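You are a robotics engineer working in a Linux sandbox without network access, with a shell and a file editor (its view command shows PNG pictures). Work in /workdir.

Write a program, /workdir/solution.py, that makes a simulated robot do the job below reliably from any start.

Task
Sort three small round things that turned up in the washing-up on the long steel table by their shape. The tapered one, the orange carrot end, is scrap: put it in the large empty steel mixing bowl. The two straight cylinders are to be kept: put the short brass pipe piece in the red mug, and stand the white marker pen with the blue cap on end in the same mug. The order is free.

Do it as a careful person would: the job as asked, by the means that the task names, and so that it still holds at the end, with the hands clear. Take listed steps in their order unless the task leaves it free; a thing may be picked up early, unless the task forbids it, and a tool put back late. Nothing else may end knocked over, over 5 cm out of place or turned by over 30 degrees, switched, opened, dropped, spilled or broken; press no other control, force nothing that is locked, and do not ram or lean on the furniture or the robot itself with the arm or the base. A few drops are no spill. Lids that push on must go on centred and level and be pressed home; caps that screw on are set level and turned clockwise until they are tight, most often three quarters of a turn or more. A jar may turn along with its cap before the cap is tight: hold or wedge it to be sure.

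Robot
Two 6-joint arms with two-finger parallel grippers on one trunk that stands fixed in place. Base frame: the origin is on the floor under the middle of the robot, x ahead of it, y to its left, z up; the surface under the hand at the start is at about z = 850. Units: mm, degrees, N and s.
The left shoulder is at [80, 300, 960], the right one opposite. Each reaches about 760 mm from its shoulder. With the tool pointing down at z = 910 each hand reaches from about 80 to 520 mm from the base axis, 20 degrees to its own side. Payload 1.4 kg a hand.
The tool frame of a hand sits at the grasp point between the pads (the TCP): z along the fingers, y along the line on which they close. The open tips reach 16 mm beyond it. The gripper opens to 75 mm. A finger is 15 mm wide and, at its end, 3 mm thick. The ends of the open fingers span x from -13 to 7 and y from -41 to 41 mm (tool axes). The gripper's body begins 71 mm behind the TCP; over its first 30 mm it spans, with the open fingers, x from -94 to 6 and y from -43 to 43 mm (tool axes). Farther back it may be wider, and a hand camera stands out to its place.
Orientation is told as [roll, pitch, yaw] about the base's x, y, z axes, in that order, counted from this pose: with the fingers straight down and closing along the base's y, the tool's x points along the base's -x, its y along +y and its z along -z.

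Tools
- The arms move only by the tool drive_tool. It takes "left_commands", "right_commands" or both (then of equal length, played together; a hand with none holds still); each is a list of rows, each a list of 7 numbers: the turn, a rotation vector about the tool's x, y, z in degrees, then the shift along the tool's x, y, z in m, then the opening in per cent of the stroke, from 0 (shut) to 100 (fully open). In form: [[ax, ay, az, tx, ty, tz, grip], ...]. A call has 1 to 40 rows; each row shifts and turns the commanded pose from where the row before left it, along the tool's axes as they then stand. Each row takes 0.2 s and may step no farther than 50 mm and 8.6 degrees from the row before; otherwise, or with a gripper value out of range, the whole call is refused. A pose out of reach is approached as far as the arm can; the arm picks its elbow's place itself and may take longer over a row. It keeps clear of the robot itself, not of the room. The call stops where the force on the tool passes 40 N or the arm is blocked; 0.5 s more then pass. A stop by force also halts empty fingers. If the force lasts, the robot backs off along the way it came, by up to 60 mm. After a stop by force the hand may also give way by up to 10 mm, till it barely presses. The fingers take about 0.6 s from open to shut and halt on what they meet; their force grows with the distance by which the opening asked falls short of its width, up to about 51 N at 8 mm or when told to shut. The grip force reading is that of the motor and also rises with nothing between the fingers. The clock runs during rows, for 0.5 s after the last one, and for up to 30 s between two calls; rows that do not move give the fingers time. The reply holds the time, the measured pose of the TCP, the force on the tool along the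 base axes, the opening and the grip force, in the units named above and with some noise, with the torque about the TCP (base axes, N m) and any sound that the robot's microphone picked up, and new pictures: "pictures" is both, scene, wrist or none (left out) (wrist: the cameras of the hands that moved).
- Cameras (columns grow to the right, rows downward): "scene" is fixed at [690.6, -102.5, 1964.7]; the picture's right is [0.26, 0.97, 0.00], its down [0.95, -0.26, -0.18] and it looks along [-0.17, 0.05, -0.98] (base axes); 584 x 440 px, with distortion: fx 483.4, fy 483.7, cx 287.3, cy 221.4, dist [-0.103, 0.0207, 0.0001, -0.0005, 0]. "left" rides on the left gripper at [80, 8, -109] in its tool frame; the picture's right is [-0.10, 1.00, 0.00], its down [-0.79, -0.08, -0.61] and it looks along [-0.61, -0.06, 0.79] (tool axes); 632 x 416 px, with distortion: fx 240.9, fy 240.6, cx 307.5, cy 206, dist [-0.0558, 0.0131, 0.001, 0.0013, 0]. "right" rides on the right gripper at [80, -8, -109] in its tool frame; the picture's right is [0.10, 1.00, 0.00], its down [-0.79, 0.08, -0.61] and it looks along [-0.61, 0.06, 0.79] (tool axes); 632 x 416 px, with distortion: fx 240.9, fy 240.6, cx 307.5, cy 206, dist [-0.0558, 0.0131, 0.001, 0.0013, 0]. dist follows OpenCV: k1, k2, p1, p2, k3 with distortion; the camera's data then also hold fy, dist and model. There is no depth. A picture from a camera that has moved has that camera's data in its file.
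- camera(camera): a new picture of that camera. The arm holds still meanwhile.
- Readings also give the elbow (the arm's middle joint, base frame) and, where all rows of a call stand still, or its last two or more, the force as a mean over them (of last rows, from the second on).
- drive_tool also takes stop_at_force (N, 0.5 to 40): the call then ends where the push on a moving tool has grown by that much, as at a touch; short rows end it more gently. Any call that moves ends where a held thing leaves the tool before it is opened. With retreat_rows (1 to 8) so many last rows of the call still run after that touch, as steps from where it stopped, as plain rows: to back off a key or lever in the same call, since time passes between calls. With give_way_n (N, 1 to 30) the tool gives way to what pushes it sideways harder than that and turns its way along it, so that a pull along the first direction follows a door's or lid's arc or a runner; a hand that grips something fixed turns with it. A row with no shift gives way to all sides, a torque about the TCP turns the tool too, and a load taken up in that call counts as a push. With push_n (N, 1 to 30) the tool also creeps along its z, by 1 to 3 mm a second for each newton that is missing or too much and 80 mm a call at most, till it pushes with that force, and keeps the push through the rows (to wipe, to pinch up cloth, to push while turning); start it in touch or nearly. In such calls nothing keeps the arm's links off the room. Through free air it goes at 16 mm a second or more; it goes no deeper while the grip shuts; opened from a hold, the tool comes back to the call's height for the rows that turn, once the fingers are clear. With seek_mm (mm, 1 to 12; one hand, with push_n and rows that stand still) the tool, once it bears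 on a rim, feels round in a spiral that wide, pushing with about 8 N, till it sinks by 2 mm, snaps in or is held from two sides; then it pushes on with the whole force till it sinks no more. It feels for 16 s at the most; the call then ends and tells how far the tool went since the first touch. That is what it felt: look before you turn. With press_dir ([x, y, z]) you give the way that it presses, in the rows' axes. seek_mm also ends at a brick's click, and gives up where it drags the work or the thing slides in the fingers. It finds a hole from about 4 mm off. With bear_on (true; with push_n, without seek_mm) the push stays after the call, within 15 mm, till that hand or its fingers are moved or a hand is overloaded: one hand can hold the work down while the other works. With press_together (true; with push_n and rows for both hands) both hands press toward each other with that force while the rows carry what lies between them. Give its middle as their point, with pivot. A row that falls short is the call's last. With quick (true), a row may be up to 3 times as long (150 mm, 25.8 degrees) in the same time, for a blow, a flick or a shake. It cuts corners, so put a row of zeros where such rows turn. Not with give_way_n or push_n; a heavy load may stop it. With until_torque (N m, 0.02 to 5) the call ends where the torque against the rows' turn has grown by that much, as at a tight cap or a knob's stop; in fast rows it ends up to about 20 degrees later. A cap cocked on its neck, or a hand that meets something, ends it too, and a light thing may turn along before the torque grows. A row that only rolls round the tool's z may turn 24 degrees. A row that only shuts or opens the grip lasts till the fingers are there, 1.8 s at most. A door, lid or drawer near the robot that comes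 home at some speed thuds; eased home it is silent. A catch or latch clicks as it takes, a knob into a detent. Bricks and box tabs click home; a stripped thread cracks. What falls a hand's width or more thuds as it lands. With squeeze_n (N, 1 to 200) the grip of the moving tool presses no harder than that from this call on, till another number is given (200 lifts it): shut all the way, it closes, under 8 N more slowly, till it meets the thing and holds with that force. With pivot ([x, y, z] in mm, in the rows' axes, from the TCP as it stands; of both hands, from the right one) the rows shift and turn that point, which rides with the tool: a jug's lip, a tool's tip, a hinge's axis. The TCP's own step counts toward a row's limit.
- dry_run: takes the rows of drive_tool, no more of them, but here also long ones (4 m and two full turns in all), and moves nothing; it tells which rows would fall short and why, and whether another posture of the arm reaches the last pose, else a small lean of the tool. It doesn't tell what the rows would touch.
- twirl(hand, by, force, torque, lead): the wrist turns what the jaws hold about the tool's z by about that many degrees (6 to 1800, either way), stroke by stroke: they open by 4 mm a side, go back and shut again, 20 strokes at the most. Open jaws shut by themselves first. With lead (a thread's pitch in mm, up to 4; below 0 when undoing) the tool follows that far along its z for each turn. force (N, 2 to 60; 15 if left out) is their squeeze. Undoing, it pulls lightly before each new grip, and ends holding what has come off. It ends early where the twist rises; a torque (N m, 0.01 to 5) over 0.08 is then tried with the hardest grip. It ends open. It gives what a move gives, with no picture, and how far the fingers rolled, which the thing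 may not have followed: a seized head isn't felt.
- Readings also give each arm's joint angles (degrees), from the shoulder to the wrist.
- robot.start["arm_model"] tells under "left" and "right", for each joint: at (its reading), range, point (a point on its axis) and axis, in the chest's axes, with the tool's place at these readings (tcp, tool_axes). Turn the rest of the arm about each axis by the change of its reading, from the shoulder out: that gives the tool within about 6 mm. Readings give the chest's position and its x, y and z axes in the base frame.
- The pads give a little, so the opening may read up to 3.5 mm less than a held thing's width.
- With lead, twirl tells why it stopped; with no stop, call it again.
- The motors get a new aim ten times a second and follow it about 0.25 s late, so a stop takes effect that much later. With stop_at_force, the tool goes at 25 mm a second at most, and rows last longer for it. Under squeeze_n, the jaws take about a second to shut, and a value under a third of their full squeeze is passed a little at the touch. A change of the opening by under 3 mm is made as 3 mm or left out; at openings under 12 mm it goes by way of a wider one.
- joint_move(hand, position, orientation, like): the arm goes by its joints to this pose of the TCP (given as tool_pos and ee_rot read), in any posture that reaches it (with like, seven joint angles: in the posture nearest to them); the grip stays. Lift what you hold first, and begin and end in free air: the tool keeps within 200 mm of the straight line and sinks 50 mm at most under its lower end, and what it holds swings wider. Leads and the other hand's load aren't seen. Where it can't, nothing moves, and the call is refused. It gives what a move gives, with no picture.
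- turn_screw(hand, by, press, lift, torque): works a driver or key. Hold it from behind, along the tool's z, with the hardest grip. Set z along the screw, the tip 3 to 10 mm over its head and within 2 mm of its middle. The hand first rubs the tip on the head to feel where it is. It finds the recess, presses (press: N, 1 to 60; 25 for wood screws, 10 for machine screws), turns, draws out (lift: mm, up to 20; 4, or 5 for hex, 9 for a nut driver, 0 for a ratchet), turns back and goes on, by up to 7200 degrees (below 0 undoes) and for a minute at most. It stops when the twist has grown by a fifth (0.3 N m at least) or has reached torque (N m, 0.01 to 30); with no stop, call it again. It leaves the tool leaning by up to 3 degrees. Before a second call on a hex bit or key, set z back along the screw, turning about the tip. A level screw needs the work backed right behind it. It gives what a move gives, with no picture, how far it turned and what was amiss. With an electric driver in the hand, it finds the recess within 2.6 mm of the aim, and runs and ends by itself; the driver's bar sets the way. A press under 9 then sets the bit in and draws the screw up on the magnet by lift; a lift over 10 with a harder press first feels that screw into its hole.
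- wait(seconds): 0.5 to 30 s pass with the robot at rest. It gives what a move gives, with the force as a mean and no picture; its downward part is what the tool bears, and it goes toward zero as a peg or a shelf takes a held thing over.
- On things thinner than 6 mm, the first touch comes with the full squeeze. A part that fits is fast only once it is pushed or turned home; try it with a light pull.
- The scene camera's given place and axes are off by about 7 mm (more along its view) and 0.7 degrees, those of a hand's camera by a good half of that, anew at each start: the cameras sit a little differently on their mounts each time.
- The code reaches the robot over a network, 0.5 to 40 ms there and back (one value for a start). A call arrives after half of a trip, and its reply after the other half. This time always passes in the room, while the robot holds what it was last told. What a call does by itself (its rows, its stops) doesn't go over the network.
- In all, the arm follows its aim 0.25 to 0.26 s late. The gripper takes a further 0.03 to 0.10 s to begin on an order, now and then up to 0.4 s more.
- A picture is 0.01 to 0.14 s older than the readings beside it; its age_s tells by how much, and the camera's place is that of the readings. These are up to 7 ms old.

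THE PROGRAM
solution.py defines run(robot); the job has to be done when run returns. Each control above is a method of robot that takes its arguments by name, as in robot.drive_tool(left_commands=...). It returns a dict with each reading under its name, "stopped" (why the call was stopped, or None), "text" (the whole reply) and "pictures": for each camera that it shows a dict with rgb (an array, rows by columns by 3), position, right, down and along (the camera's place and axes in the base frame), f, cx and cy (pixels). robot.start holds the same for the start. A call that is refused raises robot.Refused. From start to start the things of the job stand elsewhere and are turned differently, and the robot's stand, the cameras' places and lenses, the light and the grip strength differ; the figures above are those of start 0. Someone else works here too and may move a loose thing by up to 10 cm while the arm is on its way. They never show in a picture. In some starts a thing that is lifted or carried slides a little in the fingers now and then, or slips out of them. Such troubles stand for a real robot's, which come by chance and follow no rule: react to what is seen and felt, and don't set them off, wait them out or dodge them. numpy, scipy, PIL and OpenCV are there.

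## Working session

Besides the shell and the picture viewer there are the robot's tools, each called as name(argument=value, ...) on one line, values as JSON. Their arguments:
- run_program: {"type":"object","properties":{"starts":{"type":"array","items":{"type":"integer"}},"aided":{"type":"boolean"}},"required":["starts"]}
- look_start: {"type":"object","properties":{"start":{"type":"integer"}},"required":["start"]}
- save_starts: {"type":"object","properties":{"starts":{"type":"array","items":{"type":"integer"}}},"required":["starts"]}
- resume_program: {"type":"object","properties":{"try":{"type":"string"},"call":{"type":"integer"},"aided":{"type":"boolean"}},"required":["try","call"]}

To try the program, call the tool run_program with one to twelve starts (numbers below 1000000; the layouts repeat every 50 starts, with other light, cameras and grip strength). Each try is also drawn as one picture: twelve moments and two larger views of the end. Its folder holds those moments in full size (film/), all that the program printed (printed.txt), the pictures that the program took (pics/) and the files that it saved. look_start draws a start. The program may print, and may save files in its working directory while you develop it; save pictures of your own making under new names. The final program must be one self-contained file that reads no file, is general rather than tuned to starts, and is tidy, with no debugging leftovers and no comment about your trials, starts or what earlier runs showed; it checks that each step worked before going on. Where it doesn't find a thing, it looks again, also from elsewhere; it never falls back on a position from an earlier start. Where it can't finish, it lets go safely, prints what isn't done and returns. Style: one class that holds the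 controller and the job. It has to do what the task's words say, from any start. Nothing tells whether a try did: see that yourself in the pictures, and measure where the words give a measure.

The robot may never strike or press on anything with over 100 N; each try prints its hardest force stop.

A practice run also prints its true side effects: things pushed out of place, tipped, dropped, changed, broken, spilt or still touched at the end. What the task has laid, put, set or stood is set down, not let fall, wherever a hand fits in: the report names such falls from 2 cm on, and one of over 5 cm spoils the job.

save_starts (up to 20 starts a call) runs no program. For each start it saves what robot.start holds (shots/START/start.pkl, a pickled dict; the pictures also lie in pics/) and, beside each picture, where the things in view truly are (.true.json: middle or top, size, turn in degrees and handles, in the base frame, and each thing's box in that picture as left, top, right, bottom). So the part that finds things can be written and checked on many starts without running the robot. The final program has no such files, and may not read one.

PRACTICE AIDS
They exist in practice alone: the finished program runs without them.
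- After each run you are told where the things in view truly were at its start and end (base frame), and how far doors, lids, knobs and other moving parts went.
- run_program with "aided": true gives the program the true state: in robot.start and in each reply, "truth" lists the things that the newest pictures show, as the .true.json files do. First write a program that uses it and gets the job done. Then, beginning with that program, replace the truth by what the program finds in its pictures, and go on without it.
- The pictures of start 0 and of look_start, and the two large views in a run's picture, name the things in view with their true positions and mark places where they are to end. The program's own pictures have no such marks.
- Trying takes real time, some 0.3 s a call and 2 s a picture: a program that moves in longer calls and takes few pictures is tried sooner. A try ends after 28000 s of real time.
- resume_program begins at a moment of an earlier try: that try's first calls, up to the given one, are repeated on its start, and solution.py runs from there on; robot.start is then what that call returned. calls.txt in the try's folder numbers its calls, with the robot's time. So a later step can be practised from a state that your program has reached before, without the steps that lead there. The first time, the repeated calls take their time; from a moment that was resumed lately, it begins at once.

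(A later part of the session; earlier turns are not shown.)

View /workdir/dev/m1.png

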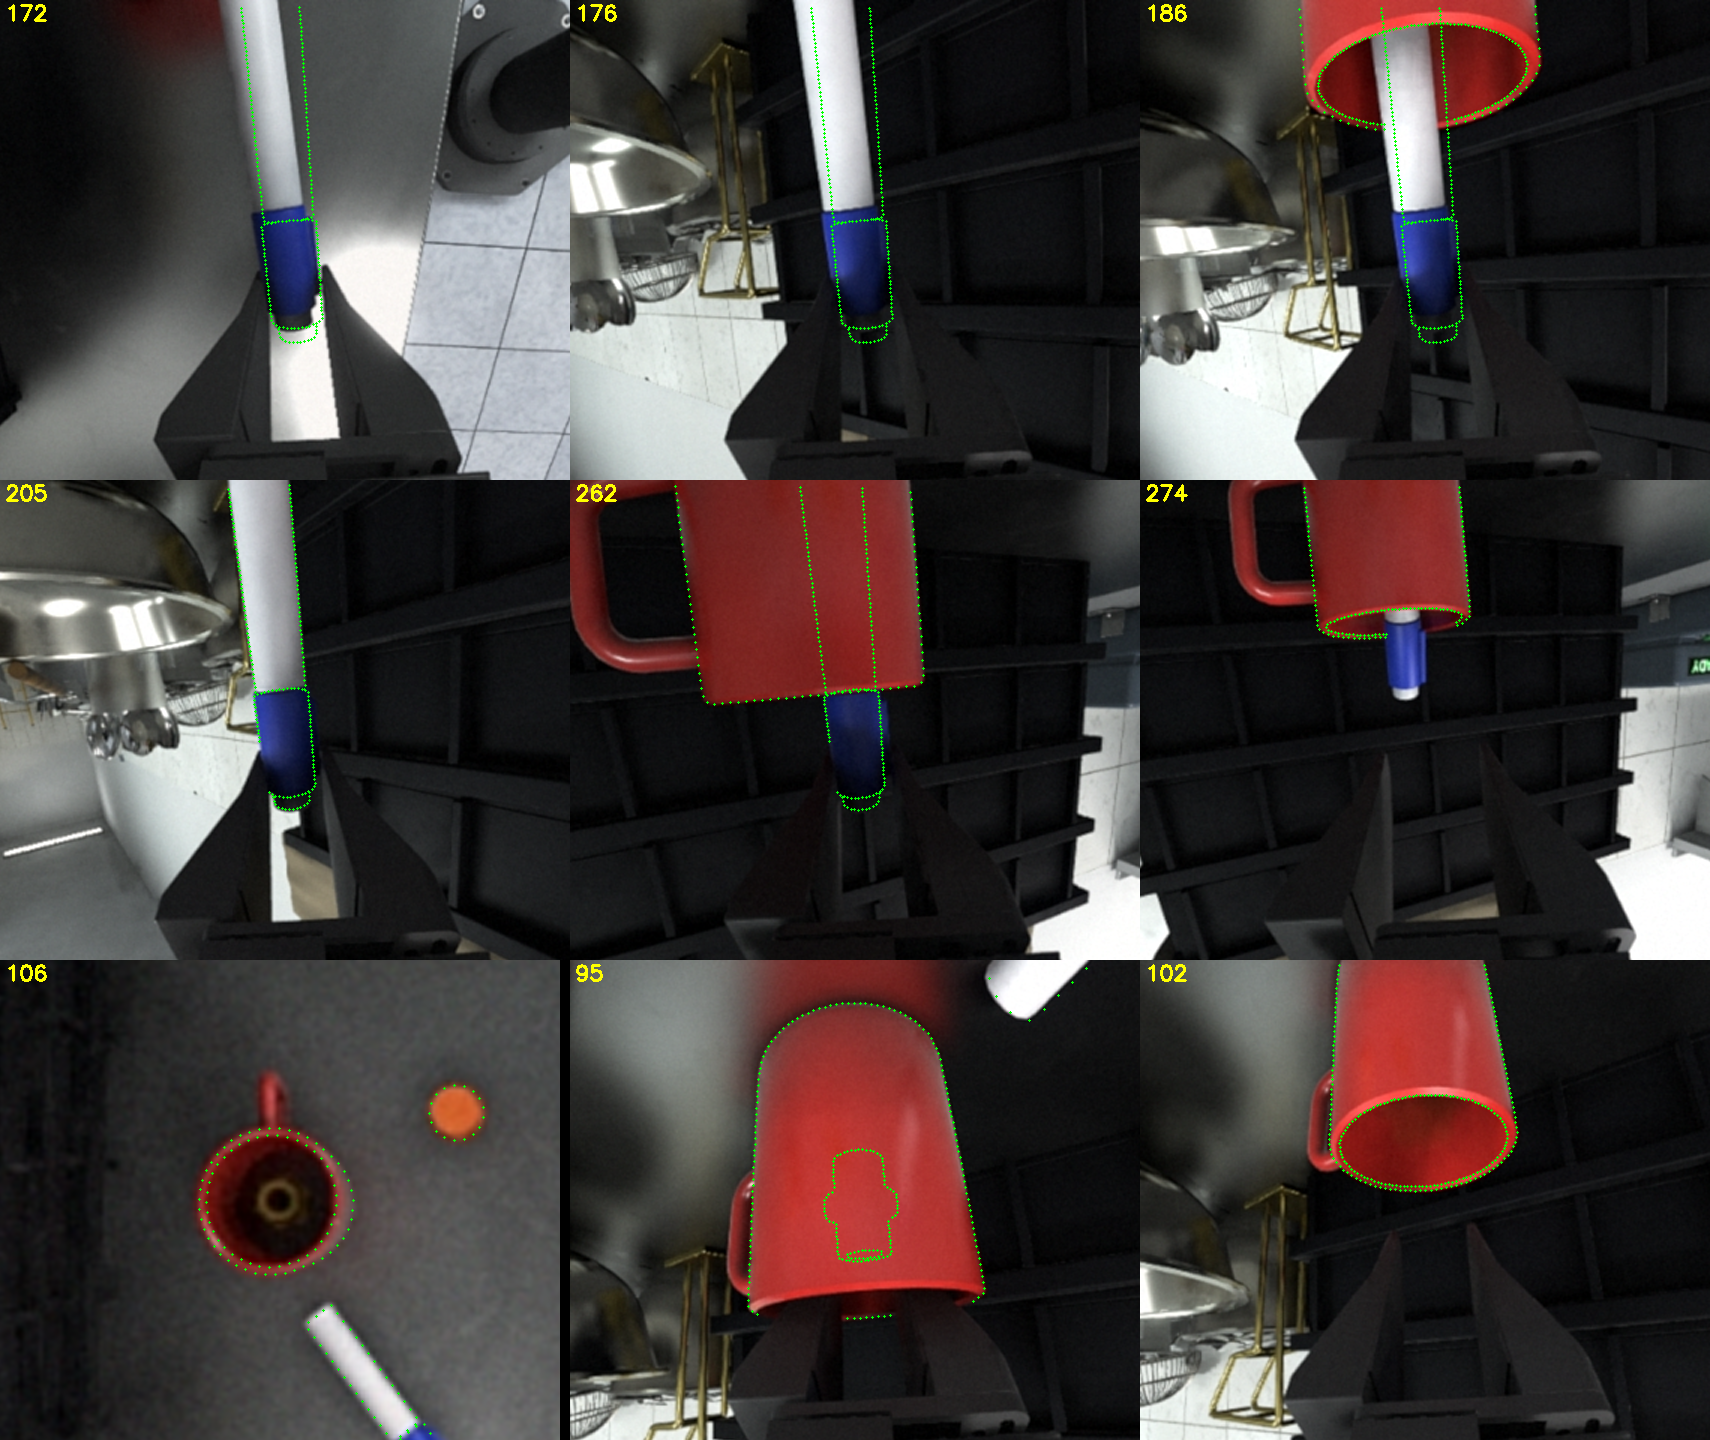

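```bash
cd /workdir/dev && wc -l p1.py p2.py p3.py debug.py && cat p1.py
```

```text
  419 p1.py
  359 p2.py
  498 p3.py
   62 debug.py
 1338 total
"""Put the carrot end in the mixing bowl, and the brass pipe piece and the marker pen in the red mug.

Things are found by matching their outlines in the pictures. One Kalman filter holds their
places together with the errors of the arms' readings and of the scene camera. Grasps, set-downs
and paths are chosen by testing a model of the hand against a model of the table's contents.
Units are mm and degrees, in the base frame unless said otherwise.
"""
from functools import cache, partial

import cv2
import numpy as np
from scipy.spatial import ConvexHull
from scipy.spatial.transform import Rotation

UP = np.array([0.0, 0.0, 1.0])
HANDS = ("left", "right")
SIDE = {"left": 1.0, "right": -1.0}

# Arm. Joints are counted alike for both arms: swing, shoulder, elbow, wrist pitch, yaw and roll.
UPPER_ARM, FOREARM, FOREARM_BEND, WRIST_LINK = 264.0, 252.2, 13.76, 74.0
WRIST_IN_TOOL = np.array([-44.0, 0.0, -166.3])
TOOL_DOWN = np.diag([-1.0, 1.0, -1.0])
JOINT_LOW = np.array([-100.0, -70.0, 27.0, -82.0, -80.0, -111.0])
JOINT_HIGH = np.array([100.0, 105.0, 165.0, 83.0, 80.0, 111.0])
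MID_POSTURE = np.array([-20.0, 35.0, 65.0, 45.0, 0.0, 0.0])
FRICTION_LAG = np.array([0.2, 0.65, 0.45, 0.5, 0.28, 0.28])
PARKED = np.array([35.0, -24.0, 115.5, 13.5, 0.0, 0.0])
LINK_SPHERES = np.array([[2, 2, 0, 0], [0, 4, 0, 0], [0, 3, 1, 0], [0, 2, 2, 0], [0, 1, 3, 0], [0, 0, 4, 0],
                         [0, 0, 2, 2]]) / 4
LINK_RADIUS, STROKE = 40.0, 75.0

# Hand, in the tool frame; a finger's y counts from its gripping face.
FINGER_OUTLINE = np.array([[8.3, 18.0, -43.0], [7.9, 6.65, -15.0], [7.55, 2.0, 12.75], [5.6, 0.0, 14.4],
                           [-4.5, 0.0, 13.7], [-17.5, 0.0, -1.5], [-38.0, 1.1, -24.7]])
FINGER_FRONT = np.array([[7.5, 15.0], [9.0, -58.0]])
FINGER_BACK = np.array([[2.0, 16.0], [-4.5, 14.5], [-17.5, -1.0], [-42.0, -26.0], [-62.0, -39.0], [-90.0, -47.0]])
FINGER_THICKNESS = ([-63.0, -15.0, 13.0], [26.0, 6.7, 3.0])
CAMERA_IN_TOOL = {"left": np.array([80.0, 7.8, -110.8]), "right": np.array([80.0, -7.8, -110.8])}

# Room. The crates stand a fixed way behind the table's front edge.
TABLE, FREE_DEPTH, CRATE_TOP, MUG_FLOOR, BOWL_FLOOR = 850.0, 260.0, 1190.0, 857.0, 853.0
MUG_WALL = np.array([[34.0, 850.0], [37.1, 940.0]])
BOWL_WALL = np.array([[100.0, 850.0], [122.0, 858.0], [138.0, 875.0], [153.0, 905.0], [171.0, 960.0], [183.0, 964.0]])

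# Things, as parts turned about their axis: (colour, [(height, radius), ...]).
SHAPES = {
    "mug": [("red", [(-44.5, 35.4), (-41.2, 36.1), (45.3, 39.2), (47.0, 37.2)]), ("hole", [(45.6, 35.2)])],
    "pen": [("blue", [(19.0, 10.5), (58.1, 10.6)]), ("white", [(-65.7, 9.5), (17.1, 9.5)]),
            ("white", [(58.1, 8.4), (65.5, 7.8)])],
    "carrot": [("orange", [(-15.5, 14.4), (-9.4, 15.6), (-1.7, 15.9), (17.3, 13.6)])],
    "pipe": [("brass", [(-20.5, 10.4), (19.7, 10.6)]), ("brass", [(-3.6, 14.8), (2.5, 14.8)]),
             ("hole", [(19.4, 7.2)])],
}
HALF_LENGTH = {"mug": 46.0, "pen": 66.5, "carrot": 17.0, "pipe": 20.0}
RADIUS = {"mug": 39.0, "pen": 11.0, "carrot": 16.5, "pipe": 15.0}
LYING_HEIGHT = {"pen": 10.0, "carrot": 15.5, "pipe": 13.5}
SQUEEZE = {"pen": 30.0, "carrot": 12.0, "pipe": 45.0}
GRIP_WIDTH = {"pen": (13.0, 28.0), "carrot": (22.0, 37.0), "pipe": (15.0, 33.0)}
GOALS = {"pipe": "mug", "carrot": "bowl", "pen": "mug"}

# Plans. A clearance counts as enough from SAFE on and earns no more than ROOMY.
SAFE, ROOMY, TRAVEL_CLEARANCE = 6.0, 18.0, 30.0
AZIMUTHS = np.arange(-150.0, 151.0, 6.0)

# Filter state. Per arm: joint offsets, joint scale errors, a shift in the base frame, a shift in
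# the tool frame, and a passing shift and turn. Then the scene camera's shift and turn, and each
# thing's x, y and yaw.
ARM_SPREAD = np.array([1.0, 1.5, 1.5, 3.0, 3.0, 3.0] + [1.2] * 6 + [10.0] * 3 + [2.5] * 3 + [1.2] * 3 + [0.35] * 3)
SCENE_SPREAD = np.array([5.0, 5.0, 8.0, 0.5, 0.5, 0.5])
NEW_THING_SPREAD = np.array([15.0, 15.0, 12.0])
SLOTS = {"left": np.arange(24), "right": np.arange(24, 48), "scene": np.arange(48, 54),
         **{name: np.arange(54 + 3 * i, 57 + 3 * i) for i, name in enumerate(SHAPES)}}
MATCHED = 0.3


# ---------------------------------------------------------------- geometry

def unit(v):
    return v / np.maximum(np.linalg.norm(v, axis=-1, keepdims=True), 1e-12)


def ramp(value, zero, one):
    return np.clip((value - zero) / (one - zero), 0.0, 1.0)


def turn(vector):
    return Rotation.from_rotvec(vector, degrees=True).as_matrix()


def turn_between(first, second):
    """Rotation vector, in the base frame, that takes the first axes to the second."""
    return Rotation.from_matrix(second @ np.swapaxes(first, -1, -2)).as_rotvec(degrees=True)


def heading(angle):
    angle = np.radians(angle)
    return np.stack([np.cos(angle), np.sin(angle), np.zeros_like(angle)], -1)


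def bearing(v):
    return np.degrees(np.arctan2(v[..., 1], v[..., 0]))


def grid(*ranges):
    return np.stack(np.meshgrid(*ranges, indexing="ij"), -1).reshape(-1, len(ranges)).astype(float)


def tool_axes(azimuth, tilt):
    """Tool axes with the jaws level and the fingers tilted from straight down towards azimuth."""
    ahead, tilt = heading(azimuth), np.radians(tilt)[..., None]
    x, z = -np.cos(tilt) * ahead - np.sin(tilt) * UP, np.sin(tilt) * ahead - np.cos(tilt) * UP
    return np.stack([x, np.cross(z, x), z], -1)


def axes_about(axis):
    x = unit(np.cross([0.0, 1.0, 0.0] if abs(axis[1]) < 0.7 else [1.0, 0.0, 0.0], axis))
    return np.column_stack([x, np.cross(axis, x), axis])


def rings(profile, count=32):
    circle = heading(np.arange(count) * 360.0 / count)
    return np.vstack([radius * circle + height * UP for height, radius in profile])


def resample(line, step):
    """Evenly spaced points along a polyline, with both of its ends."""
    length = np.r_[0.0, np.cumsum(np.linalg.norm(np.diff(line, axis=0), axis=1))]
    at = np.linspace(0.0, length[-1], int(np.ceil(length[-1] / step)) + 1)
    return np.column_stack([np.interp(at, length, column) for column in line.T])


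def cylinder_gap(points, centre, axis, half_length, radius):
    offset = points - centre
    along = offset @ axis
    end = np.abs(along) - half_length
    side = np.sqrt(np.maximum(np.einsum("...i,...i", offset, offset) - along ** 2, 0.0)) - radius
    return np.minimum(np.maximum(end, side), 0.0) + np.hypot(np.maximum(end, 0.0), np.maximum(side, 0.0))


def wall_gap(points, middle, profile):
    """Distance to the wall of a vessel, given as (radius, z) points about an upright axis."""
    radius, z = np.hypot(points[..., 0] - middle[0], points[..., 1] - middle[1]), points[..., 2]
    gap = np.inf
    for start, step in zip(profile, np.diff(profile, axis=0)):
        t = np.clip(((radius - start[0]) * step[0] + (z - start[1]) * step[1]) / (step @ step), 0.0, 1.0)
        gap = np.minimum(gap, np.hypot(radius - start[0] - t * step[0], z - start[1] - t * step[1]))
    return gap - 2.1


def hand_model(opening):
    """Spheres (x, y, z, radius) in the tool frame that stand for the fingers, body and camera."""
    edges = np.vstack([resample(FINGER_FRONT, 4.0), resample(FINGER_BACK, 5.0)])
    outer = np.vstack([edges, [[-4, 0], [-8, -14], [-8, -30], [-22, -22], [-22, -40], [-42, -45]]])
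    inner = edges[edges[:, 1] > -20][::2]
    finger = np.vstack([np.column_stack([outer[:, 0], np.interp(outer[:, 1], *FINGER_THICKNESS), outer[:, 1]]),
                        np.column_stack([inner[:, 0], np.zeros(len(inner)), inner[:, 1]])]) + [0, opening / 2, 0]
    fingers = np.vstack([finger, finger * [1, -1, 1]])
    width = max(32.0, opening / 2 + 14)
    plate = grid(np.linspace(-82, -3, 5), np.linspace(-width, width, 5), [-70], [14])
    motor = grid([-44], [0], [-105, -135, -165], [38])
    camera = [[0, 0, -110, 12], [22, 0, -110, 12], [44, 0, -110, 12], [62, 0, -110, 14], [80, -8, -110, 21],
              [80, 8, -110, 21]]
    return np.vstack([np.column_stack([fingers, np.zeros(len(fingers))]), plate, motor, camera])


def load_model(name, centre, axis):
    """Points on a held thing, in the form of hand_model."""
    profile = [ring for colour, part in SHAPES[name] if colour != "hole" for ring in resample(np.array(part), 16.0)]
    points = rings(profile, 8) @ axes_about(axis).T + centre
    return np.column_stack([points, np.zeros(len(points))])


def make_hold(name, upright, tilt, shift):
    """A thing's centre and axis in the tool frame when gripped so far above or beyond its centre."""
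    axes = tool_axes(0.0, np.float64(tilt))
    if upright:
        pad = np.array([2.0, 0.0, 8.0] if name == "pipe" else [0.0, 0.0, 3.0])
        return pad - shift * axes[2], axes[2]
    pad = np.array([1.0, 0.0, 9.0])
    lowest_tip = ((hand_model(0.0)[:40, :3] - pad) @ axes[2]).min()
    return pad - shift * axes[0] - max(0.0, 3.0 - lowest_tip - LYING_HEIGHT[name]) * axes[2], axes[0]


def deepest_in_mug(model, centre):
    """How far ahead of the mug's axis a load's centre goes, and how high, to get lowest; model is in room axes."""
    options = grid(np.arange(0.0, 21.0, 2.0), [0.0], np.arange(0.0, 60.0, 2.0))
    points = model[:, :3] - [centre[0], centre[1], model[:, 2].min() - MUG_FLOOR] + options[:, None]
    gap = (wall_gap(points, (0.0, 0.0), MUG_WALL) - model[:, 3]).min(1).reshape(11, -1)
    gap = np.minimum.accumulate(gap[:, ::-1], axis=1)[:, ::-1].ravel()
    return options[np.argmin(options[:, 2] - 0.1 * options[:, 0] + 100 * np.maximum(3.0 - gap, 0.0))]


# ---------------------------------------------------------------- kinematics

def arm_base(hand):
    return np.array([60.0, 300.0 * SIDE[hand], 960.0])


def arm_direction(swing, elevation):
    elevation = np.radians(elevation)[..., None]
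    return np.cos(elevation) * heading(swing) + np.sin(elevation) * UP


def arm_line(hand, joints):
    """The places of the shoulder, the elbow and the two wrist joints."""
    swing, shoulder, elbow, pitch = np.moveaxis(joints, -1, 0)[:4]
    links = [20.0 * heading(swing), UPPER_ARM * arm_direction(swing, 90 - shoulder),
             FOREARM * arm_direction(swing, 90 - shoulder - elbow + FOREARM_BEND),
             WRIST_LINK * arm_direction(swing, 90 - shoulder - elbow - pitch)]
    return arm_base(hand) + np.cumsum(np.stack(links, -2), -2)


def forward(hand, joints):
    swing, shoulder, elbow, pitch, yaw, roll = np.moveaxis(joints, -1, 0)
    link = 90 - shoulder - elbow - pitch
    yaw, roll = np.radians(yaw)[..., None], np.radians(roll)[..., None]
    z = np.cos(yaw) * arm_direction(swing, link) + np.sin(yaw) * heading(swing + 90)
    under = arm_direction(swing, link - 90)
    x = np.cos(roll) * under + np.sin(roll) * np.cross(z, under)
    axes = np.stack([x, np.cross(z, x), z], -1)
    return arm_line(hand, joints)[..., 3, :] - axes @ WRIST_IN_TOOL, axes


def inverse(hand, position, axes):
    """Joints for a tool pose, elbow up; out of reach gives a straight arm."""
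    wrist = position + axes @ WRIST_IN_TOOL - arm_base(hand)
    swing, z = bearing(wrist), axes[..., 2]
    link = np.arctan2(z[..., 2], (z * heading(swing)).sum(-1))
    out = np.hypot(wrist[..., 0], wrist[..., 1]) - 20.0 - WRIST_LINK * np.cos(link)
    rise = wrist[..., 2] - WRIST_LINK * np.sin(link)
    span = np.hypot(out, rise)
    upper = np.arctan2(rise, out) + np.arccos(
        np.clip((UPPER_ARM ** 2 + span ** 2 - FOREARM ** 2) / (2 * UPPER_ARM * span), -1.0, 1.0))
    fore = np.degrees(np.arctan2(rise - UPPER_ARM * np.sin(upper), out - UPPER_ARM * np.cos(upper))) - FOREARM_BEND
    upper, link = np.degrees(upper), np.degrees(link)
    over = arm_direction(swing, link + 90)
    yaw = np.degrees(np.arcsin(np.clip((z * heading(swing + 90)).sum(-1), -1.0, 1.0)))
    roll = np.degrees(np.arctan2((axes[..., 1] * over).sum(-1), -(axes[..., 0] * over).sum(-1)))
    return np.stack([swing, 90 - upper, upper - fore, fore - link, yaw, roll], -1)


def joint_margins(joints):
    return np.minimum(joints - JOINT_LOW, JOINT_HIGH - joints)


def jacobian(function, x, indices=None):
    value = function(x)
    result = np.zeros((len(value), len(x)))
    for i in range(len(x)) if indices is None else indices:
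        result[:, i] = (function(x + 0.01 * (np.arange(len(x)) == i)) - value) / 0.01
    return value, result


def adjust(residual, weights, start, prior, covariance, indices=None, tolerance=1.0):
    """Robust Kalman update, iterated from start. Returns the new estimate and its covariance."""
    information, x = np.linalg.inv(covariance), start
    for _ in range(3):
        value, slope = jacobian(residual, x, indices)
        weight = weights / (1 + (value / tolerance) ** 2)
        total = information + slope.T @ (weight[:, None] * slope)
        x = x - np.linalg.solve(total, slope.T @ (weight * value) + information @ (x - prior))
    return x, np.linalg.inv(total)


# ---------------------------------------------------------------- pictures

def project(camera, points):
    local = (points - camera["position"]) @ camera["axes"]
    depth = np.maximum(local[..., 2], 1.0)
    x, y = np.clip(local[..., 0] / depth, -2.0, 2.0), np.clip(local[..., 1] / depth, -2.0, 2.0)
    k1, k2, p1, p2, k3 = camera["dist"]
    r2 = x * x + y * y
    radial = 1 + r2 * (k1 + r2 * (k2 + r2 * k3))
    return np.stack([camera["f"] * (x * radial + 2 * p1 * x * y + p2 * (r2 + 2 * x * x)) + camera["cx"],
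                     camera["fy"] * (y * radial + p1 * (r2 + 2 * y * y) + 2 * p2 * x * y) + camera["cy"]], -1)


def back_project(camera, pixels, height):
    """Where the pixels' rays meet the level plane at this height; far away if they don't."""
    matrix = np.array([[camera["f"], 0, camera["cx"]], [0, camera["fy"], camera["cy"]], [0, 0, 1]])
    flat = cv2.undistortPoints(np.reshape(pixels, (-1, 1, 2)).astype(float), matrix, np.array(camera["dist"], float))
    rays = np.column_stack([flat[:, 0], np.ones(len(flat))]) @ camera["axes"].T
    drop = max(camera["position"][2] - height, 1.0)
    return camera["position"] + rays * (drop / np.maximum(-rays[:, 2:], 1e-4))


def in_picture(image, pixels):
    return np.all((pixels > 3) & (pixels < np.array(image.shape[1::-1]) - 4), axis=-1)


def sample(image, pixels, method=cv2.INTER_LINEAR):
    pixels = pixels.astype(np.float32)
    return cv2.remap(image, pixels[..., 0], pixels[..., 1], method, borderMode=cv2.BORDER_REPLICATE)


def likeness(rgb, colour):
    """How well pixels have the named colour, from 0 to 1."""
    red, green, blue = np.moveaxis(rgb, -1, 0)
    top = rgb.max(-1)
    saturation = (top - rgb.min(-1)) / (np.abs(top) + 12)
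    if colour == "white":
        return ramp(saturation, 0.3, 0.15) * ramp(top, 60, 120)
    middle, width, least = {"red": (-2, 12, 0.15), "orange": (20, 12, 0.35), "brass": (46, 20, 0.15),
                            "blue": (-126, 20, 0.3)}[colour]
    hue = np.degrees(np.arctan2(1.732 * (green - blue), 2 * red - green - blue))
    return ramp(saturation, least, least + 0.2) * ramp(np.abs(hue - middle), 1.25 * width, 0.75 * width)


def make_view(picture):
    """A picture with a map of each colour's strength and the gradients of those maps."""
    rgb = picture["rgb"].astype(np.float32)
    chroma = rgb.max(-1) - rgb.min(-1)
    maps = {colour: likeness(rgb, colour) * chroma for colour in ("red", "orange", "brass", "blue")}
    maps.update(white=rgb.mean(-1), hole=-rgb[..., 0], dark=-100 * np.log(rgb.mean(-1) + 15))
    slopes = {}
    for colour, strength in maps.items():
        smooth = cv2.GaussianBlur(strength.astype(np.float32), (0, 0), 0.9)
        slopes[colour] = np.dstack([cv2.Sobel(smooth, -1, 1, 0), cv2.Sobel(smooth, -1, 0, 1)]) / 8
    lens = {key: picture[key] for key in ("f", "fy", "cx", "cy", "dist")}
    axes = Rotation.from_matrix(np.column_stack([picture["right"], picture["down"], picture["along"]])).as_matrix()
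    return {"rgb": rgb, "maps": maps, "slopes": slopes,
            "camera": dict(lens, position=np.array(picture["position"], float), axes=axes)}


def normals(camera, points, tangents):
    along = unit(project(camera, points + 0.1 * tangents) - project(camera, points))
    return along[..., ::-1] * [1, -1]


def outline(camera, name, centre, axis):
    """A thing's outline as seen: per part its colour, points on it, and outward normals in the picture."""
    parts = []
    for colour, profile in SHAPES[name]:
        points = rings(profile) @ axes_about(axis).T + centre
        local = (points - camera["position"]) @ camera["axes"]
        if local[:, 2].min() < 8 or (colour == "hole" and axis @ unit(camera["position"] - points.mean(0)) < 0.15):
            continue
        flat = local[:, :2] / local[:, 2:] * camera["f"]
        hull = cv2.convexHull(flat.astype(np.float32), returnPoints=False)[:, 0]
        parts.append((colour, points[hull], flat[hull], local[hull, 2]))
    result = []
    for colour, points, flat, depth in parts:
        length = np.r_[0.0, np.cumsum(np.linalg.norm(np.roll(flat, -1, 0) - flat, axis=1))]
        count = int(np.clip(length[-1] / 2.5, 16, 160))
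        at = (np.arange(count) + 0.5) * length[-1] / count
        first = np.searchsorted(length, at) - 1
        second = (first + 1) % len(flat)
        t = ((at - length[first]) / np.diff(length)[first])[:, None]
        spots = flat[first] + t * (flat[second] - flat[first])
        t = t * depth[first, None] / (t * depth[first, None] + (1 - t) * depth[second, None])
        keep = np.ones(count, bool)
        for other_colour, _, other, _ in parts:
            if other is not flat and other_colour != "hole" and colour not in ("blue", "hole"):
                sides, offset = unit(np.roll(other, -1, 0) - other), spots[:, None] - other
                keep &= (offset[..., 0] * sides[:, 1] - offset[..., 1] * sides[:, 0]).max(1) > 0.3
        if keep.any():
            chords = (points[second] - points[first])[keep]
            on_edge = points[first][keep] + t[keep] * chords
            result.append((colour, on_edge, normals(camera, on_edge, unit(chords))))
    return result


def edge_score(view, colour, pixels, outward):
    """From 0 to 1: how sharply the colour ends at these pixels, going outward."""
    fall = -(sample(view["slopes"][colour], pixels) * outward).sum(-1)
    fall = np.maximum(fall, -0.7 * fall if colour == "white" else 0.0)
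    return fall / (fall + 10) * in_picture(view["rgb"], pixels)


def slide(view, camera, edges, radius):
    """The shift in the picture, within radius, at which an outline fits best, and its score."""
    steps = np.linspace(-radius, radius, 2 * int(np.clip(radius / 1.4, 2, 22)) + 1)
    shifts, score, count = grid(steps, steps), 0.0, 0
    for colour, points, outward in edges:
        every = max(1, len(points) // 30)
        pixels = project(camera, points[::every]) + shifts[:, None]
        score = score + edge_score(view, colour, pixels, outward[::every]).mean(1) * len(points)
        count += len(points)
    if not count:
        return np.zeros(2), 0.0
    best = np.argmax(score * (1 - 0.08 * (shifts ** 2).sum(1) / radius ** 2))
    return shifts[best], score[best] / count


def find_edges(view, colour, pixels, outward, reach):
    """Along each normal, how far off the edge of that colour lies, and how clear it is."""
    steps = np.arange(-reach - 2.5, reach + 2.6, 0.5)
    lines = pixels[:, None] + steps[:, None] * outward[:, None]
    across = 0.8 * (outward[:, ::-1] * [1, -1])[:, None]
    rgb = sum(sample(view["rgb"], lines + side * across, cv2.INTER_CUBIC) for side in (-1, 0, 1)) / 3
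    change = (np.linalg.norm(rgb[:, 6:-4] - rgb[:, 4:-6], axis=-1)
              + np.linalg.norm(rgb[:, 7:-3] - rgb[:, 3:-7], axis=-1) / 2)
    if colour == "hole":
        fitting = ramp((rgb[:, 8:-2, 0] + 10) / np.maximum(rgb[:, 2:-8, 0] + 10, 1.0), 1.05, 1.4)
    else:
        like = likeness(rgb, colour)
        fitting = np.maximum(like[:, :-10], like[:, 2:-8]) * (1 - 0.75 * np.maximum(like[:, 9:-1], like[:, 10:]))
    peak = (change >= np.roll(change, 1, 1)) & (change > np.roll(change, -1, 1))
    peak[:, [0, -1]] = False
    clear, steps, row = peak * fitting * change / (change + 40), steps[5:-5], np.arange(len(pixels))
    best = np.clip((clear * np.exp(-0.5 * (steps / reach) ** 2)).argmax(1), 1, len(steps) - 2)
    before, top, after = (change[row, best + k] for k in (-1, 0, 1))
    fine = np.clip(0.5 * (before - after) / np.minimum(before - 2 * top + after, -1e-6), -0.5, 0.5)
    return steps[best] + 0.5 * fine, clear[row, best]


def behind_hand(eye, points, opening):
    """Which points the hand hides from its own camera; all in the tool frame."""
    rays = points - eye
    hidden = (rays[:, 0] < 0) & (eye[2] + rays[:, 2] * (12 - eye[0]) / np.minimum(rays[:, 0], -1e-6) < -50)
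    finger = np.vstack([grid([-6, 9], [0, 4], [16]), grid([-72, 10], [0, 27], [-60])]) + [0, opening / 2, 0]
    for side in (-1, 1):
        faces = ConvexHull(finger * [1, side, 1]).equations
        rate = rays @ faces[:, :3].T
        t = -(faces[:, :3] @ eye + faces[:, 3]) / np.where(np.abs(rate) < 1e-9, 1e-9, rate)
        hidden |= np.where(rate < 0, t, 0.0).max(1) < np.where(rate > 0, t, 1.0).min(1)
    return hidden
```

```bash
cd /workdir/dev && cat p2.py
```

```text
class Sorter:
    """The controller and the job."""

    def __init__(self, robot):
        self.robot = robot
        self.reading = robot.start
        self.random = np.random.default_rng(0)
        self.command = {hand: self.read_pose(hand) for hand in HANDS}
        self.grip = dict.fromkeys(HANDS, 100.0)
        self.lag = {hand: np.outer([-1, 1], FRICTION_LAG) for hand in HANDS}
        self.rising = {hand: np.zeros(6, int) for hand in HANDS}
        self.way_out = {}
        self.mount = {}
        self.state = np.zeros(66)
        self.covariance = np.diag(np.r_[ARM_SPREAD, ARM_SPREAD, SCENE_SPREAD, np.tile(NEW_THING_SPREAD, 4)] ** 2)
        self.last_look = {}
        self.pitch = {}
        self.handle = 0.0
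        self.bowl = None
        self.front = None
        self.scene = None
        self.held = None
        self.in_mug = {}
        self.setbacks = 0
        for hand in HANDS:
            self.bound_arm_error(hand)

    # ------------------------------------------------------------ the model of the arms

    def read_pose(self, hand):
        axes = Rotation.from_euler("xyz", self.reading[hand + "_ee_rot"], degrees=True).as_matrix() @ TOOL_DOWN
        return np.array(self.reading[hand + "_tool_pos"], float), axes

    def joints(self, hand):
        return inverse(hand, *self.read_pose(hand))

    def opening(self, hand):
        return self.reading[hand + "_opening"]

    def true_pose(self, hand, joints=None, state=None):
        """Where the tool truly is at these joint readings."""
        joints = self.joints(hand) if joints is None else joints
        error = (self.state if state is None else state)[SLOTS[hand]]
        middle = MID_POSTURE * [SIDE[hand], 1, 1, 1, 1, 1]
        position, axes = forward(hand, joints + error[:6] + error[6:12] * (joints - middle) / 60)
        return position + error[12:15] + axes @ error[15:18] + error[18:21], turn(error[21:]) @ axes

    def joints_for(self, hand, position, axes):
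        """The joint readings at which the tool truly has this pose."""
        error = self.state[SLOTS[hand]]
        middle = MID_POSTURE * [SIDE[hand], 1, 1, 1, 1, 1]
        axes = turn(-error[21:]) @ axes
        joints = inverse(hand, position - error[12:15] - axes @ error[15:18] - error[18:21], axes)
        readings = (joints - error[:6] + error[6:12] * middle / 60) / (1 + error[6:12] / 60)
        readings[..., 2] = np.where(joints[..., 2] < FOREARM_BEND + 1, FOREARM_BEND, readings[..., 2])
        return readings

    def body(self, hand, joints, model):
        """Centres and radii of spheres for a model in the tool frame and for the arm's links."""
        position, axes = self.true_pose(hand, joints)
        points = position[..., None, :] + model[:, :3] @ np.swapaxes(axes, -1, -2)
        return (np.concatenate([points, LINK_SPHERES @ arm_line(hand, joints)], -2),
                np.r_[model[:, 3], np.full(len(LINK_SPHERES), LINK_RADIUS)])

    def bound_arm_error(self, hand):
        """Tell the filter that the readings are good to some millimetres at the fingertips."""
        joints = MID_POSTURE * [SIDE[hand], 1, 1, 1, 1, 1]
        self.state, self.covariance = adjust(
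            lambda state: self.true_pose(hand, joints, state)[0] - forward(hand, joints)[0],
            np.full(3, 1 / 6.0 ** 2), self.state, self.state, self.covariance, SLOTS[hand])

    # ------------------------------------------------------------ seeing

    def picture(self, eye):
        return make_view(self.robot.camera(camera=eye)["pictures"][eye])

    def camera(self, eye, view, state=None):
        state = self.state if state is None else state
        given = view["camera"]
        if eye == "scene":
            error = state[SLOTS[eye]]
            return dict(given, position=given["position"] + error[:3], axes=turn(error[3:]) @ given["axes"])
        position, axes = self.true_pose(eye, state=state)
        mount = self.mount[eye]
        return dict(mount, position=position + axes @ mount["position"], axes=axes @ mount["axes"])

    def calibrate_mount(self, hand):
        """Find where the hand's camera sits from the outline of the fingers at two openings."""
        line = resample(FINGER_OUTLINE, 2.5)
        middles, tangents = (line[1:] + line[:-1]) / 2, unit(np.diff(line, axis=0))
        shots = []
        for opening in (35.0, STROKE):
            self.set_opening(hand, opening)
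            shots.append((self.picture(hand), self.opening(hand)))
        given = shots[0][0]["camera"]
        mount = dict(given, position=CAMERA_IN_TOOL[hand], axes=self.read_pose(hand)[1].T @ given["axes"])
        for steps in (np.arange(-13.0, 13.1, 1.0), np.arange(-1.6, 1.7, 0.2)):
            shifts, score = grid(steps, steps, steps), 0.0
            for view, opening in shots:
                for side in (-1, 1):
                    points = (middles + [0, opening / 2, 0]) * [1, side, 1]
                    outward = -side * normals(mount, points, tangents * [1, side, 1])
                    score = score + edge_score(view, "dark", project(mount, points - shifts[:, None]), outward).mean(1)
            mount["position"] = mount["position"] + shifts[np.argmax(score)]
        self.mount[hand] = mount

    def pose(self, name, place=None, pitch=None):
        """Centre and axis of a thing at rest, from its x, y and yaw and its axis' pitch."""
        x, y, yaw = self.state[SLOTS[name]] if place is None else place
        pitch = self.pitch[name] if pitch is None else pitch
        height = HALF_LENGTH[name] if pitch else LYING_HEIGHT[name]
        return np.array([x, y, TABLE + height]), np.sign(pitch) * UP if pitch else heading(yaw)

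    def held_pose(self):
        position, axes = self.true_pose(self.held["hand"])
        return position + axes @ self.held["centre"], axes @ self.held["axis"]

    def unhidden(self, eye, view, camera, name, edges):
        """The stretches of a thing's outline that are in the picture and hidden by nothing known."""
        holding = self.held is not None and self.held["name"] == name
        blockers = [gap for key, gap in self.obstacles().items()
                    if not holding and key not in (name, "table", "surroundings")]
        if self.held and not holding:
            load, size = self.held_pose(), self.held["name"]
            blockers.append(lambda points: cylinder_gap(points, *load, HALF_LENGTH[size], RADIUS[size]))
        result = []
        for colour, points, outward in edges:
            keep = in_picture(view["rgb"], project(camera, points))
            sight = camera["position"] - points
            length = np.minimum(np.linalg.norm(sight, axis=1), 320.0)[:, None, None]
            rays = points[:, None] + unit(sight)[:, None] * length * np.linspace(0.02, 0.95, 70)[:, None]
            for gap in blockers:
                keep &= gap(rays).min(1) > 0.5
            if eye == "scene":
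                for hand in HANDS:
                    spheres, radii = self.body(hand, self.joints(hand), hand_model(self.opening(hand)))
                    apart = np.linalg.norm(np.cross(spheres - points[:, None], unit(sight)[:, None]), axis=-1)
                    keep &= (apart - radii).min(1) > 8.0
            else:
                mount = self.mount[eye]
                in_tool = (points - camera["position"]) @ camera["axes"] @ mount["axes"].T + mount["position"]
                keep &= ~behind_hand(mount["position"], in_tool, self.opening(eye) + 2 * holding)
            if keep.any():
                result.append((colour, points[keep], outward[keep]))
        return result

    def fit(self, eye, view, layout, start, prior, covariance, indices=None, reaches=(3.0, 2.0), shift=0.0):
        """Fit outlines to a picture. layout(x) gives the camera and each thing's centre and axis.

        Returns x, its covariance, and for each thing the share of its outline that lies on edges.
        """
        x, updated, support = start, covariance, {}
        for reach in reaches:
            camera, poses = layout(x)
            marks, weights = [], []
            for name, (centre, axis) in poses.items():
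                hits = []
                for colour, points, outward in self.unhidden(eye, view, camera, name,
                                                             outline(camera, name, centre, axis)):
                    pixels = project(camera, points) + shift
                    offset, clear = find_edges(view, colour, pixels, outward, reach)
                    along = (points - centre) @ axis
                    marks.append((name, along[:, None], points - centre - along[:, None] * axis,
                                  pixels + offset[:, None] * outward, outward))
                    weights.append(clear / 4)
                    hits.append(ramp(clear, 0.05, 0.3) * ramp(np.abs(offset), 1.8, 0.8))
                support[name] = np.concatenate(hits).mean() if hits else 0.0
            if not marks:
                break

            def residual(guess):
                lens, places = layout(guess)
                return np.concatenate([
                    ((project(lens, places[key][0] + along * places[key][1] + radial) - target) * outward).sum(1)
                    for key, along, radial, target, outward in marks])

            tolerance = max(0.3 * reach, np.linalg.norm(shift))
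            x, updated = adjust(residual, np.concatenate(weights), x, prior, covariance, indices, tolerance)
            shift = 0.0
        return x, updated, support

    def fit_state(self, eye, view, names, prior, **options):
        def layout(state):
            return self.camera(eye, view, state), {name: self.pose(name, state[SLOTS[name]]) for name in names}

        indices = np.concatenate([SLOTS[key] for key in [eye, *names]])
        self.state, self.covariance, support = self.fit(eye, view, layout, self.state, *prior, indices, **options)
        return support

    def guesses(self, name, view, camera):
        """Places (x, y, yaw) and pitches at which a thing might be, from where its colour shows."""
        strength = view["maps"][SHAPES[name][0][0]]
        rows, columns = np.nonzero(strength > 22)
        if not len(rows):
            return []
        spots = back_project(camera, np.column_stack([columns, rows]), TABLE + LYING_HEIGHT.get(name, 46.0))
        depth = spots[:, 0] - self.front
        keep = (depth > -25) & (depth < FREE_DEPTH - (20 if name == "pipe" else -15)) & (abs(spots[:, 1]) < 520)
        if name in self.pitch:
            keep &= np.linalg.norm(spots - self.pose(name)[0], axis=1) < 130 + HALF_LENGTH[name]
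        if name != "mug" and "mug" in self.pitch:
            keep &= np.linalg.norm(spots[:, :2] - self.pose("mug")[0][:2], axis=1) > 40
        spots, mass, seeds = spots[keep, :2], strength[rows, columns][keep] ** 2, []
        size = max(RADIUS[name], 20.0)
        while len(spots) and len(seeds) < 6:
            cell = np.unique(np.floor(spots / size), axis=0, return_inverse=True)[1].ravel()
            seed = spots[cell == np.argmax(np.bincount(cell, mass))].mean(0)
            for _ in range(3):
                near = np.linalg.norm(spots - seed, axis=1) < 1.3 * size
                seed = np.average(spots[near], axis=0, weights=mass[near])
            seeds.append(seed)
            spots, mass = spots[~near], mass[~near]
        attitudes = {"mug": [(0, 90)], "pen": [(yaw, 0) for yaw in range(0, 360, 10)],
                     "pipe": [(0, 90)] + [(yaw, 0) for yaw in range(0, 360, 30)],
                     "carrot": [(0, 90)] + [(yaw, 0) for yaw in range(0, 360, 30)]}[name]
        lever = 38.0 if name == "pen" else 0.0
        return [(np.r_[seed - lever * heading(float(yaw))[:2], yaw], pitch)
                for seed in seeds for yaw, pitch in attitudes]

    def search(self, name, eye, view):
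        """The best match for a thing anywhere in a picture, as (support, place, pitch), or None."""
        camera, ranked = self.camera(eye, view), []
        for place, pitch in self.guesses(name, view, camera):
            centre, axis = self.pose(name, place, pitch)
            radius = max(0.7 * RADIUS[name], 9.0) * camera["f"] / np.linalg.norm(centre - camera["position"])
            shift, score = slide(view, camera, outline(camera, name, centre, axis), radius)
            place = np.r_[back_project(camera, project(camera, centre) + shift, centre[2])[0, :2], place[2]]
            ranked.append((score, place, pitch))
        ranked.sort(key=lambda entry: -entry[0])
        best = None
        for score, place, pitch in [r for r in ranked if r[2]][:3] + [r for r in ranked if not r[2]][:3]:
            if score < 0.5 * MATCHED:
                continue
            place, _, support = self.fit(eye, view, lambda x: (camera, {name: self.pose(name, x, pitch)}), place,
                                         place, np.diag(NEW_THING_SPREAD ** 2), reaches=(5.0, 3.0, 2.0, 2.0))
            share, score, _ = self.match(name, eye, view, self.pose(name, place, pitch), 1.0)
            support = support[name] * (1.0 if pitch or name == "pen" else 0.88)
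            if share > 0.4 and score > MATCHED and support > 0.45 and (best is None or support > best[0]):
                best = (support, place, pitch)
        return best

    def match(self, name, eye, view, pose, radius):
        """The share of a thing's outline that is in sight, its score, and the shift that fits best."""
        camera = self.camera(eye, view)
        whole = outline(camera, name, *pose)
        edges = self.unhidden(eye, view, camera, name, whole)
        shift, score = slide(view, camera, edges, radius)
        return sum(len(part[1]) for part in edges) / max(sum(len(part[1]) for part in whole), 1), score, shift

    def place_anew(self, name, place, pitch):
        slots = SLOTS[name]
        self.state[slots], self.pitch[name] = place, pitch
        self.covariance[slots, :] = self.covariance[:, slots] = 0.0
        self.covariance[slots, slots] = NEW_THING_SPREAD ** 2

    def age(self, eye):
        """Let the filter forget what may have changed since the last look."""
        for name in SHAPES:
            self.covariance[SLOTS[name], SLOTS[name]] += 0.3
        if eye == "scene":
            return
        joints, slots = self.joints(eye), SLOTS[eye][18:]
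        keep = np.exp(-np.abs(joints - self.last_look.get(eye, joints)).sum() / 50 - 0.05)
        self.last_look[eye] = joints
        self.state[slots] *= keep
        self.covariance[slots, :] *= keep
        self.covariance[:, slots] *= keep
        self.covariance[slots, slots] += (1 - keep ** 2) * ARM_SPREAD[18:] ** 2

    def look(self, eye, wanted=(), view=None):
        """Take a picture and update the filter. Returns the things seen and those that are gone.

        Wanted things are also searched for afresh, in case they have moved or fallen over.
        """
        view = view or self.picture(eye)
        self.age(eye)
        if self.held and self.held["hand"] == eye:
            self.measure_hold(view)
        prior, seen, gone = (self.state.copy(), self.covariance.copy()), [], []
        for name in [name for name in SHAPES if name in self.pitch]:
            slope = jacobian(lambda x: project(self.camera(eye, view, x), self.pose(name, x[SLOTS[name]])[0]),
                             self.state, np.r_[SLOTS[eye], SLOTS[name]])[1]
            spread = np.sqrt(np.linalg.eigvalsh(slope @ self.covariance @ slope.T)[-1])
            share, score, shift = self.match(name, eye, view, self.pose(name), min(3 * spread + 4, 60.0))
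            if share > 0.25 and score > MATCHED:
                seen.append(name)
                self.fit_state(eye, view, [name], (self.state, self.covariance), reaches=(4.0,), shift=shift)
            elif share > 0.6:
                gone.append(name)
        support = self.fit_state(eye, view, seen, prior, reaches=(3.0, 2.0, 2.0))
        doubtful = [name for name in seen if support[name] < 0.35]
        if doubtful:
            seen, gone = [name for name in seen if name not in doubtful], gone + doubtful
            self.state = prior[0].copy() if not seen else self.state
            self.fit_state(eye, view, seen, prior, reaches=(3.0, 2.0))
        for name in [name for name in SHAPES if name in gone or name in wanted]:
            found = self.search(name, eye, view)
            if found and (name not in seen or found[0] > support[name] + 0.12):
                self.place_anew(name, *found[1:])
                self.fit_state(eye, view, [name], (self.state, self.covariance))
                seen.append(name)
        return set(seen), set(gone) - set(seen)

    def measure_hold(self, view):
        """Measure how the held thing sits between the fingers."""
        hand, name, centre, axis = (self.held[key] for key in ("hand", "name", "centre", "axis"))
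        mount, sideways = self.mount[hand], np.cross(axis, [0.0, 1.0, 0.0])

        def layout(x):
            return mount, {name: (centre + x[:3], turn(x[3] * np.array([0.0, 1.0, 0.0]) + x[4] * sideways) @ axis)}

        def attempt(start, spread):
            return self.fit(hand, view, layout, start, start, np.diag(np.square(spread)), reaches=(5.0, 3.0, 2.0))

        x, _, support = attempt(np.zeros(5), [1.5, 1.0, 1.5, 3.0, 2.0])
        if support[name] < 0.6:
            starts = np.array([np.r_[slip * axis + dip * sideways, swing, 0.0]
                               for slip, dip, swing in grid(np.arange(-20, 21, 4), [-5, 0, 5], [-24, -12, 0, 12, 24])])
            scores = [slide(view, mount, self.unhidden(hand, view, mount, name, outline(
                mount, name, *layout(start)[1][name])), 3.0)[1] for start in starts]
            other, _, other_support = attempt(starts[np.argmax(scores)], [4.0, 1.5, 4.0, 8.0, 3.0])
            if other_support[name] > support[name] + 0.1:
                x, support = other, other_support
        if support[name] > 0.35:
            self.held["centre"], self.held["axis"] = layout(x)[1][name]
        self.held["support"] = support[name]

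    def find_landmarks(self):
        """Find the bowl's rim and the table's front edge in the last scene picture."""
        view = self.scene
        camera, circle = self.camera("scene", view), heading(np.arange(0.0, 360.0, 5.0))
        middle = np.array([600.0, 0.0, 964.0])
        for offsets in (grid(np.arange(-180, 181, 5), np.arange(-480, 481, 5), [0]),
                        grid(np.arange(-6, 7), np.arange(-6, 7), [0])):
            points = (middle + offsets)[:, None] + 184.0 * circle
            outward = normals(camera, middle + 184.0 * circle, np.cross(UP, circle))
            fall = np.abs((sample(view["slopes"]["dark"], project(camera, points)) * outward).sum(-1))
            middle = middle + offsets[np.argmax((fall / (fall + 5)).mean(1))]
        self.bowl = middle[:2]
        xs, score = middle[0] + np.arange(-260.0, 14.0 - BOWL_WALL[0, 0], 2.0), 1.0
        for offset, power in (([0.0, 0.0, TABLE], 1.0), ([FREE_DEPTH, 0.0, CRATE_TOP], 0.5)):
            strip = grid(xs, middle[1] + np.arange(230.0, 600.0, 6.0), [0]).reshape(len(xs), -1, 3) + offset
            shade = 100 * np.log(sample(view["rgb"], project(camera, strip)) + 15)
            step = np.linalg.norm(sum(np.roll(shade, k, 0) - np.roll(shade, -k, 0) for k in range(1, 5)), axis=-1)
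            score = score * np.convolve(np.median(step, axis=1), np.ones(5), "same") ** power
        self.front = xs[7 + np.argmax(score[7:-7])]

    def find_handle(self):
        """The direction of the mug's handle; one that doesn't show lies behind the mug."""
        camera, centre = self.camera("scene", self.scene), self.pose("mug")[0]
        angles = np.arange(0.0, 360.0, 4.0)
        loop = np.array([[48, 30], [56, 30], [63, 28], [68, 20], [68, 8]], float)
        points = centre + loop[:, :1] * heading(angles)[:, None] + loop[:, 1:] * UP
        aside = 13.0 * heading(angles + 90)[:, None]
        red = [sample(self.scene["maps"]["red"].astype(np.float32), project(camera, points + k * aside))
               for k in (-1, 0, 1)]
        score = np.maximum(red[1] - np.maximum(red[0], red[2]), 0.0).mean(1)
        self.handle = angles[np.argmax(score)] if score.max() > 10 else bearing(centre - camera["position"])
```

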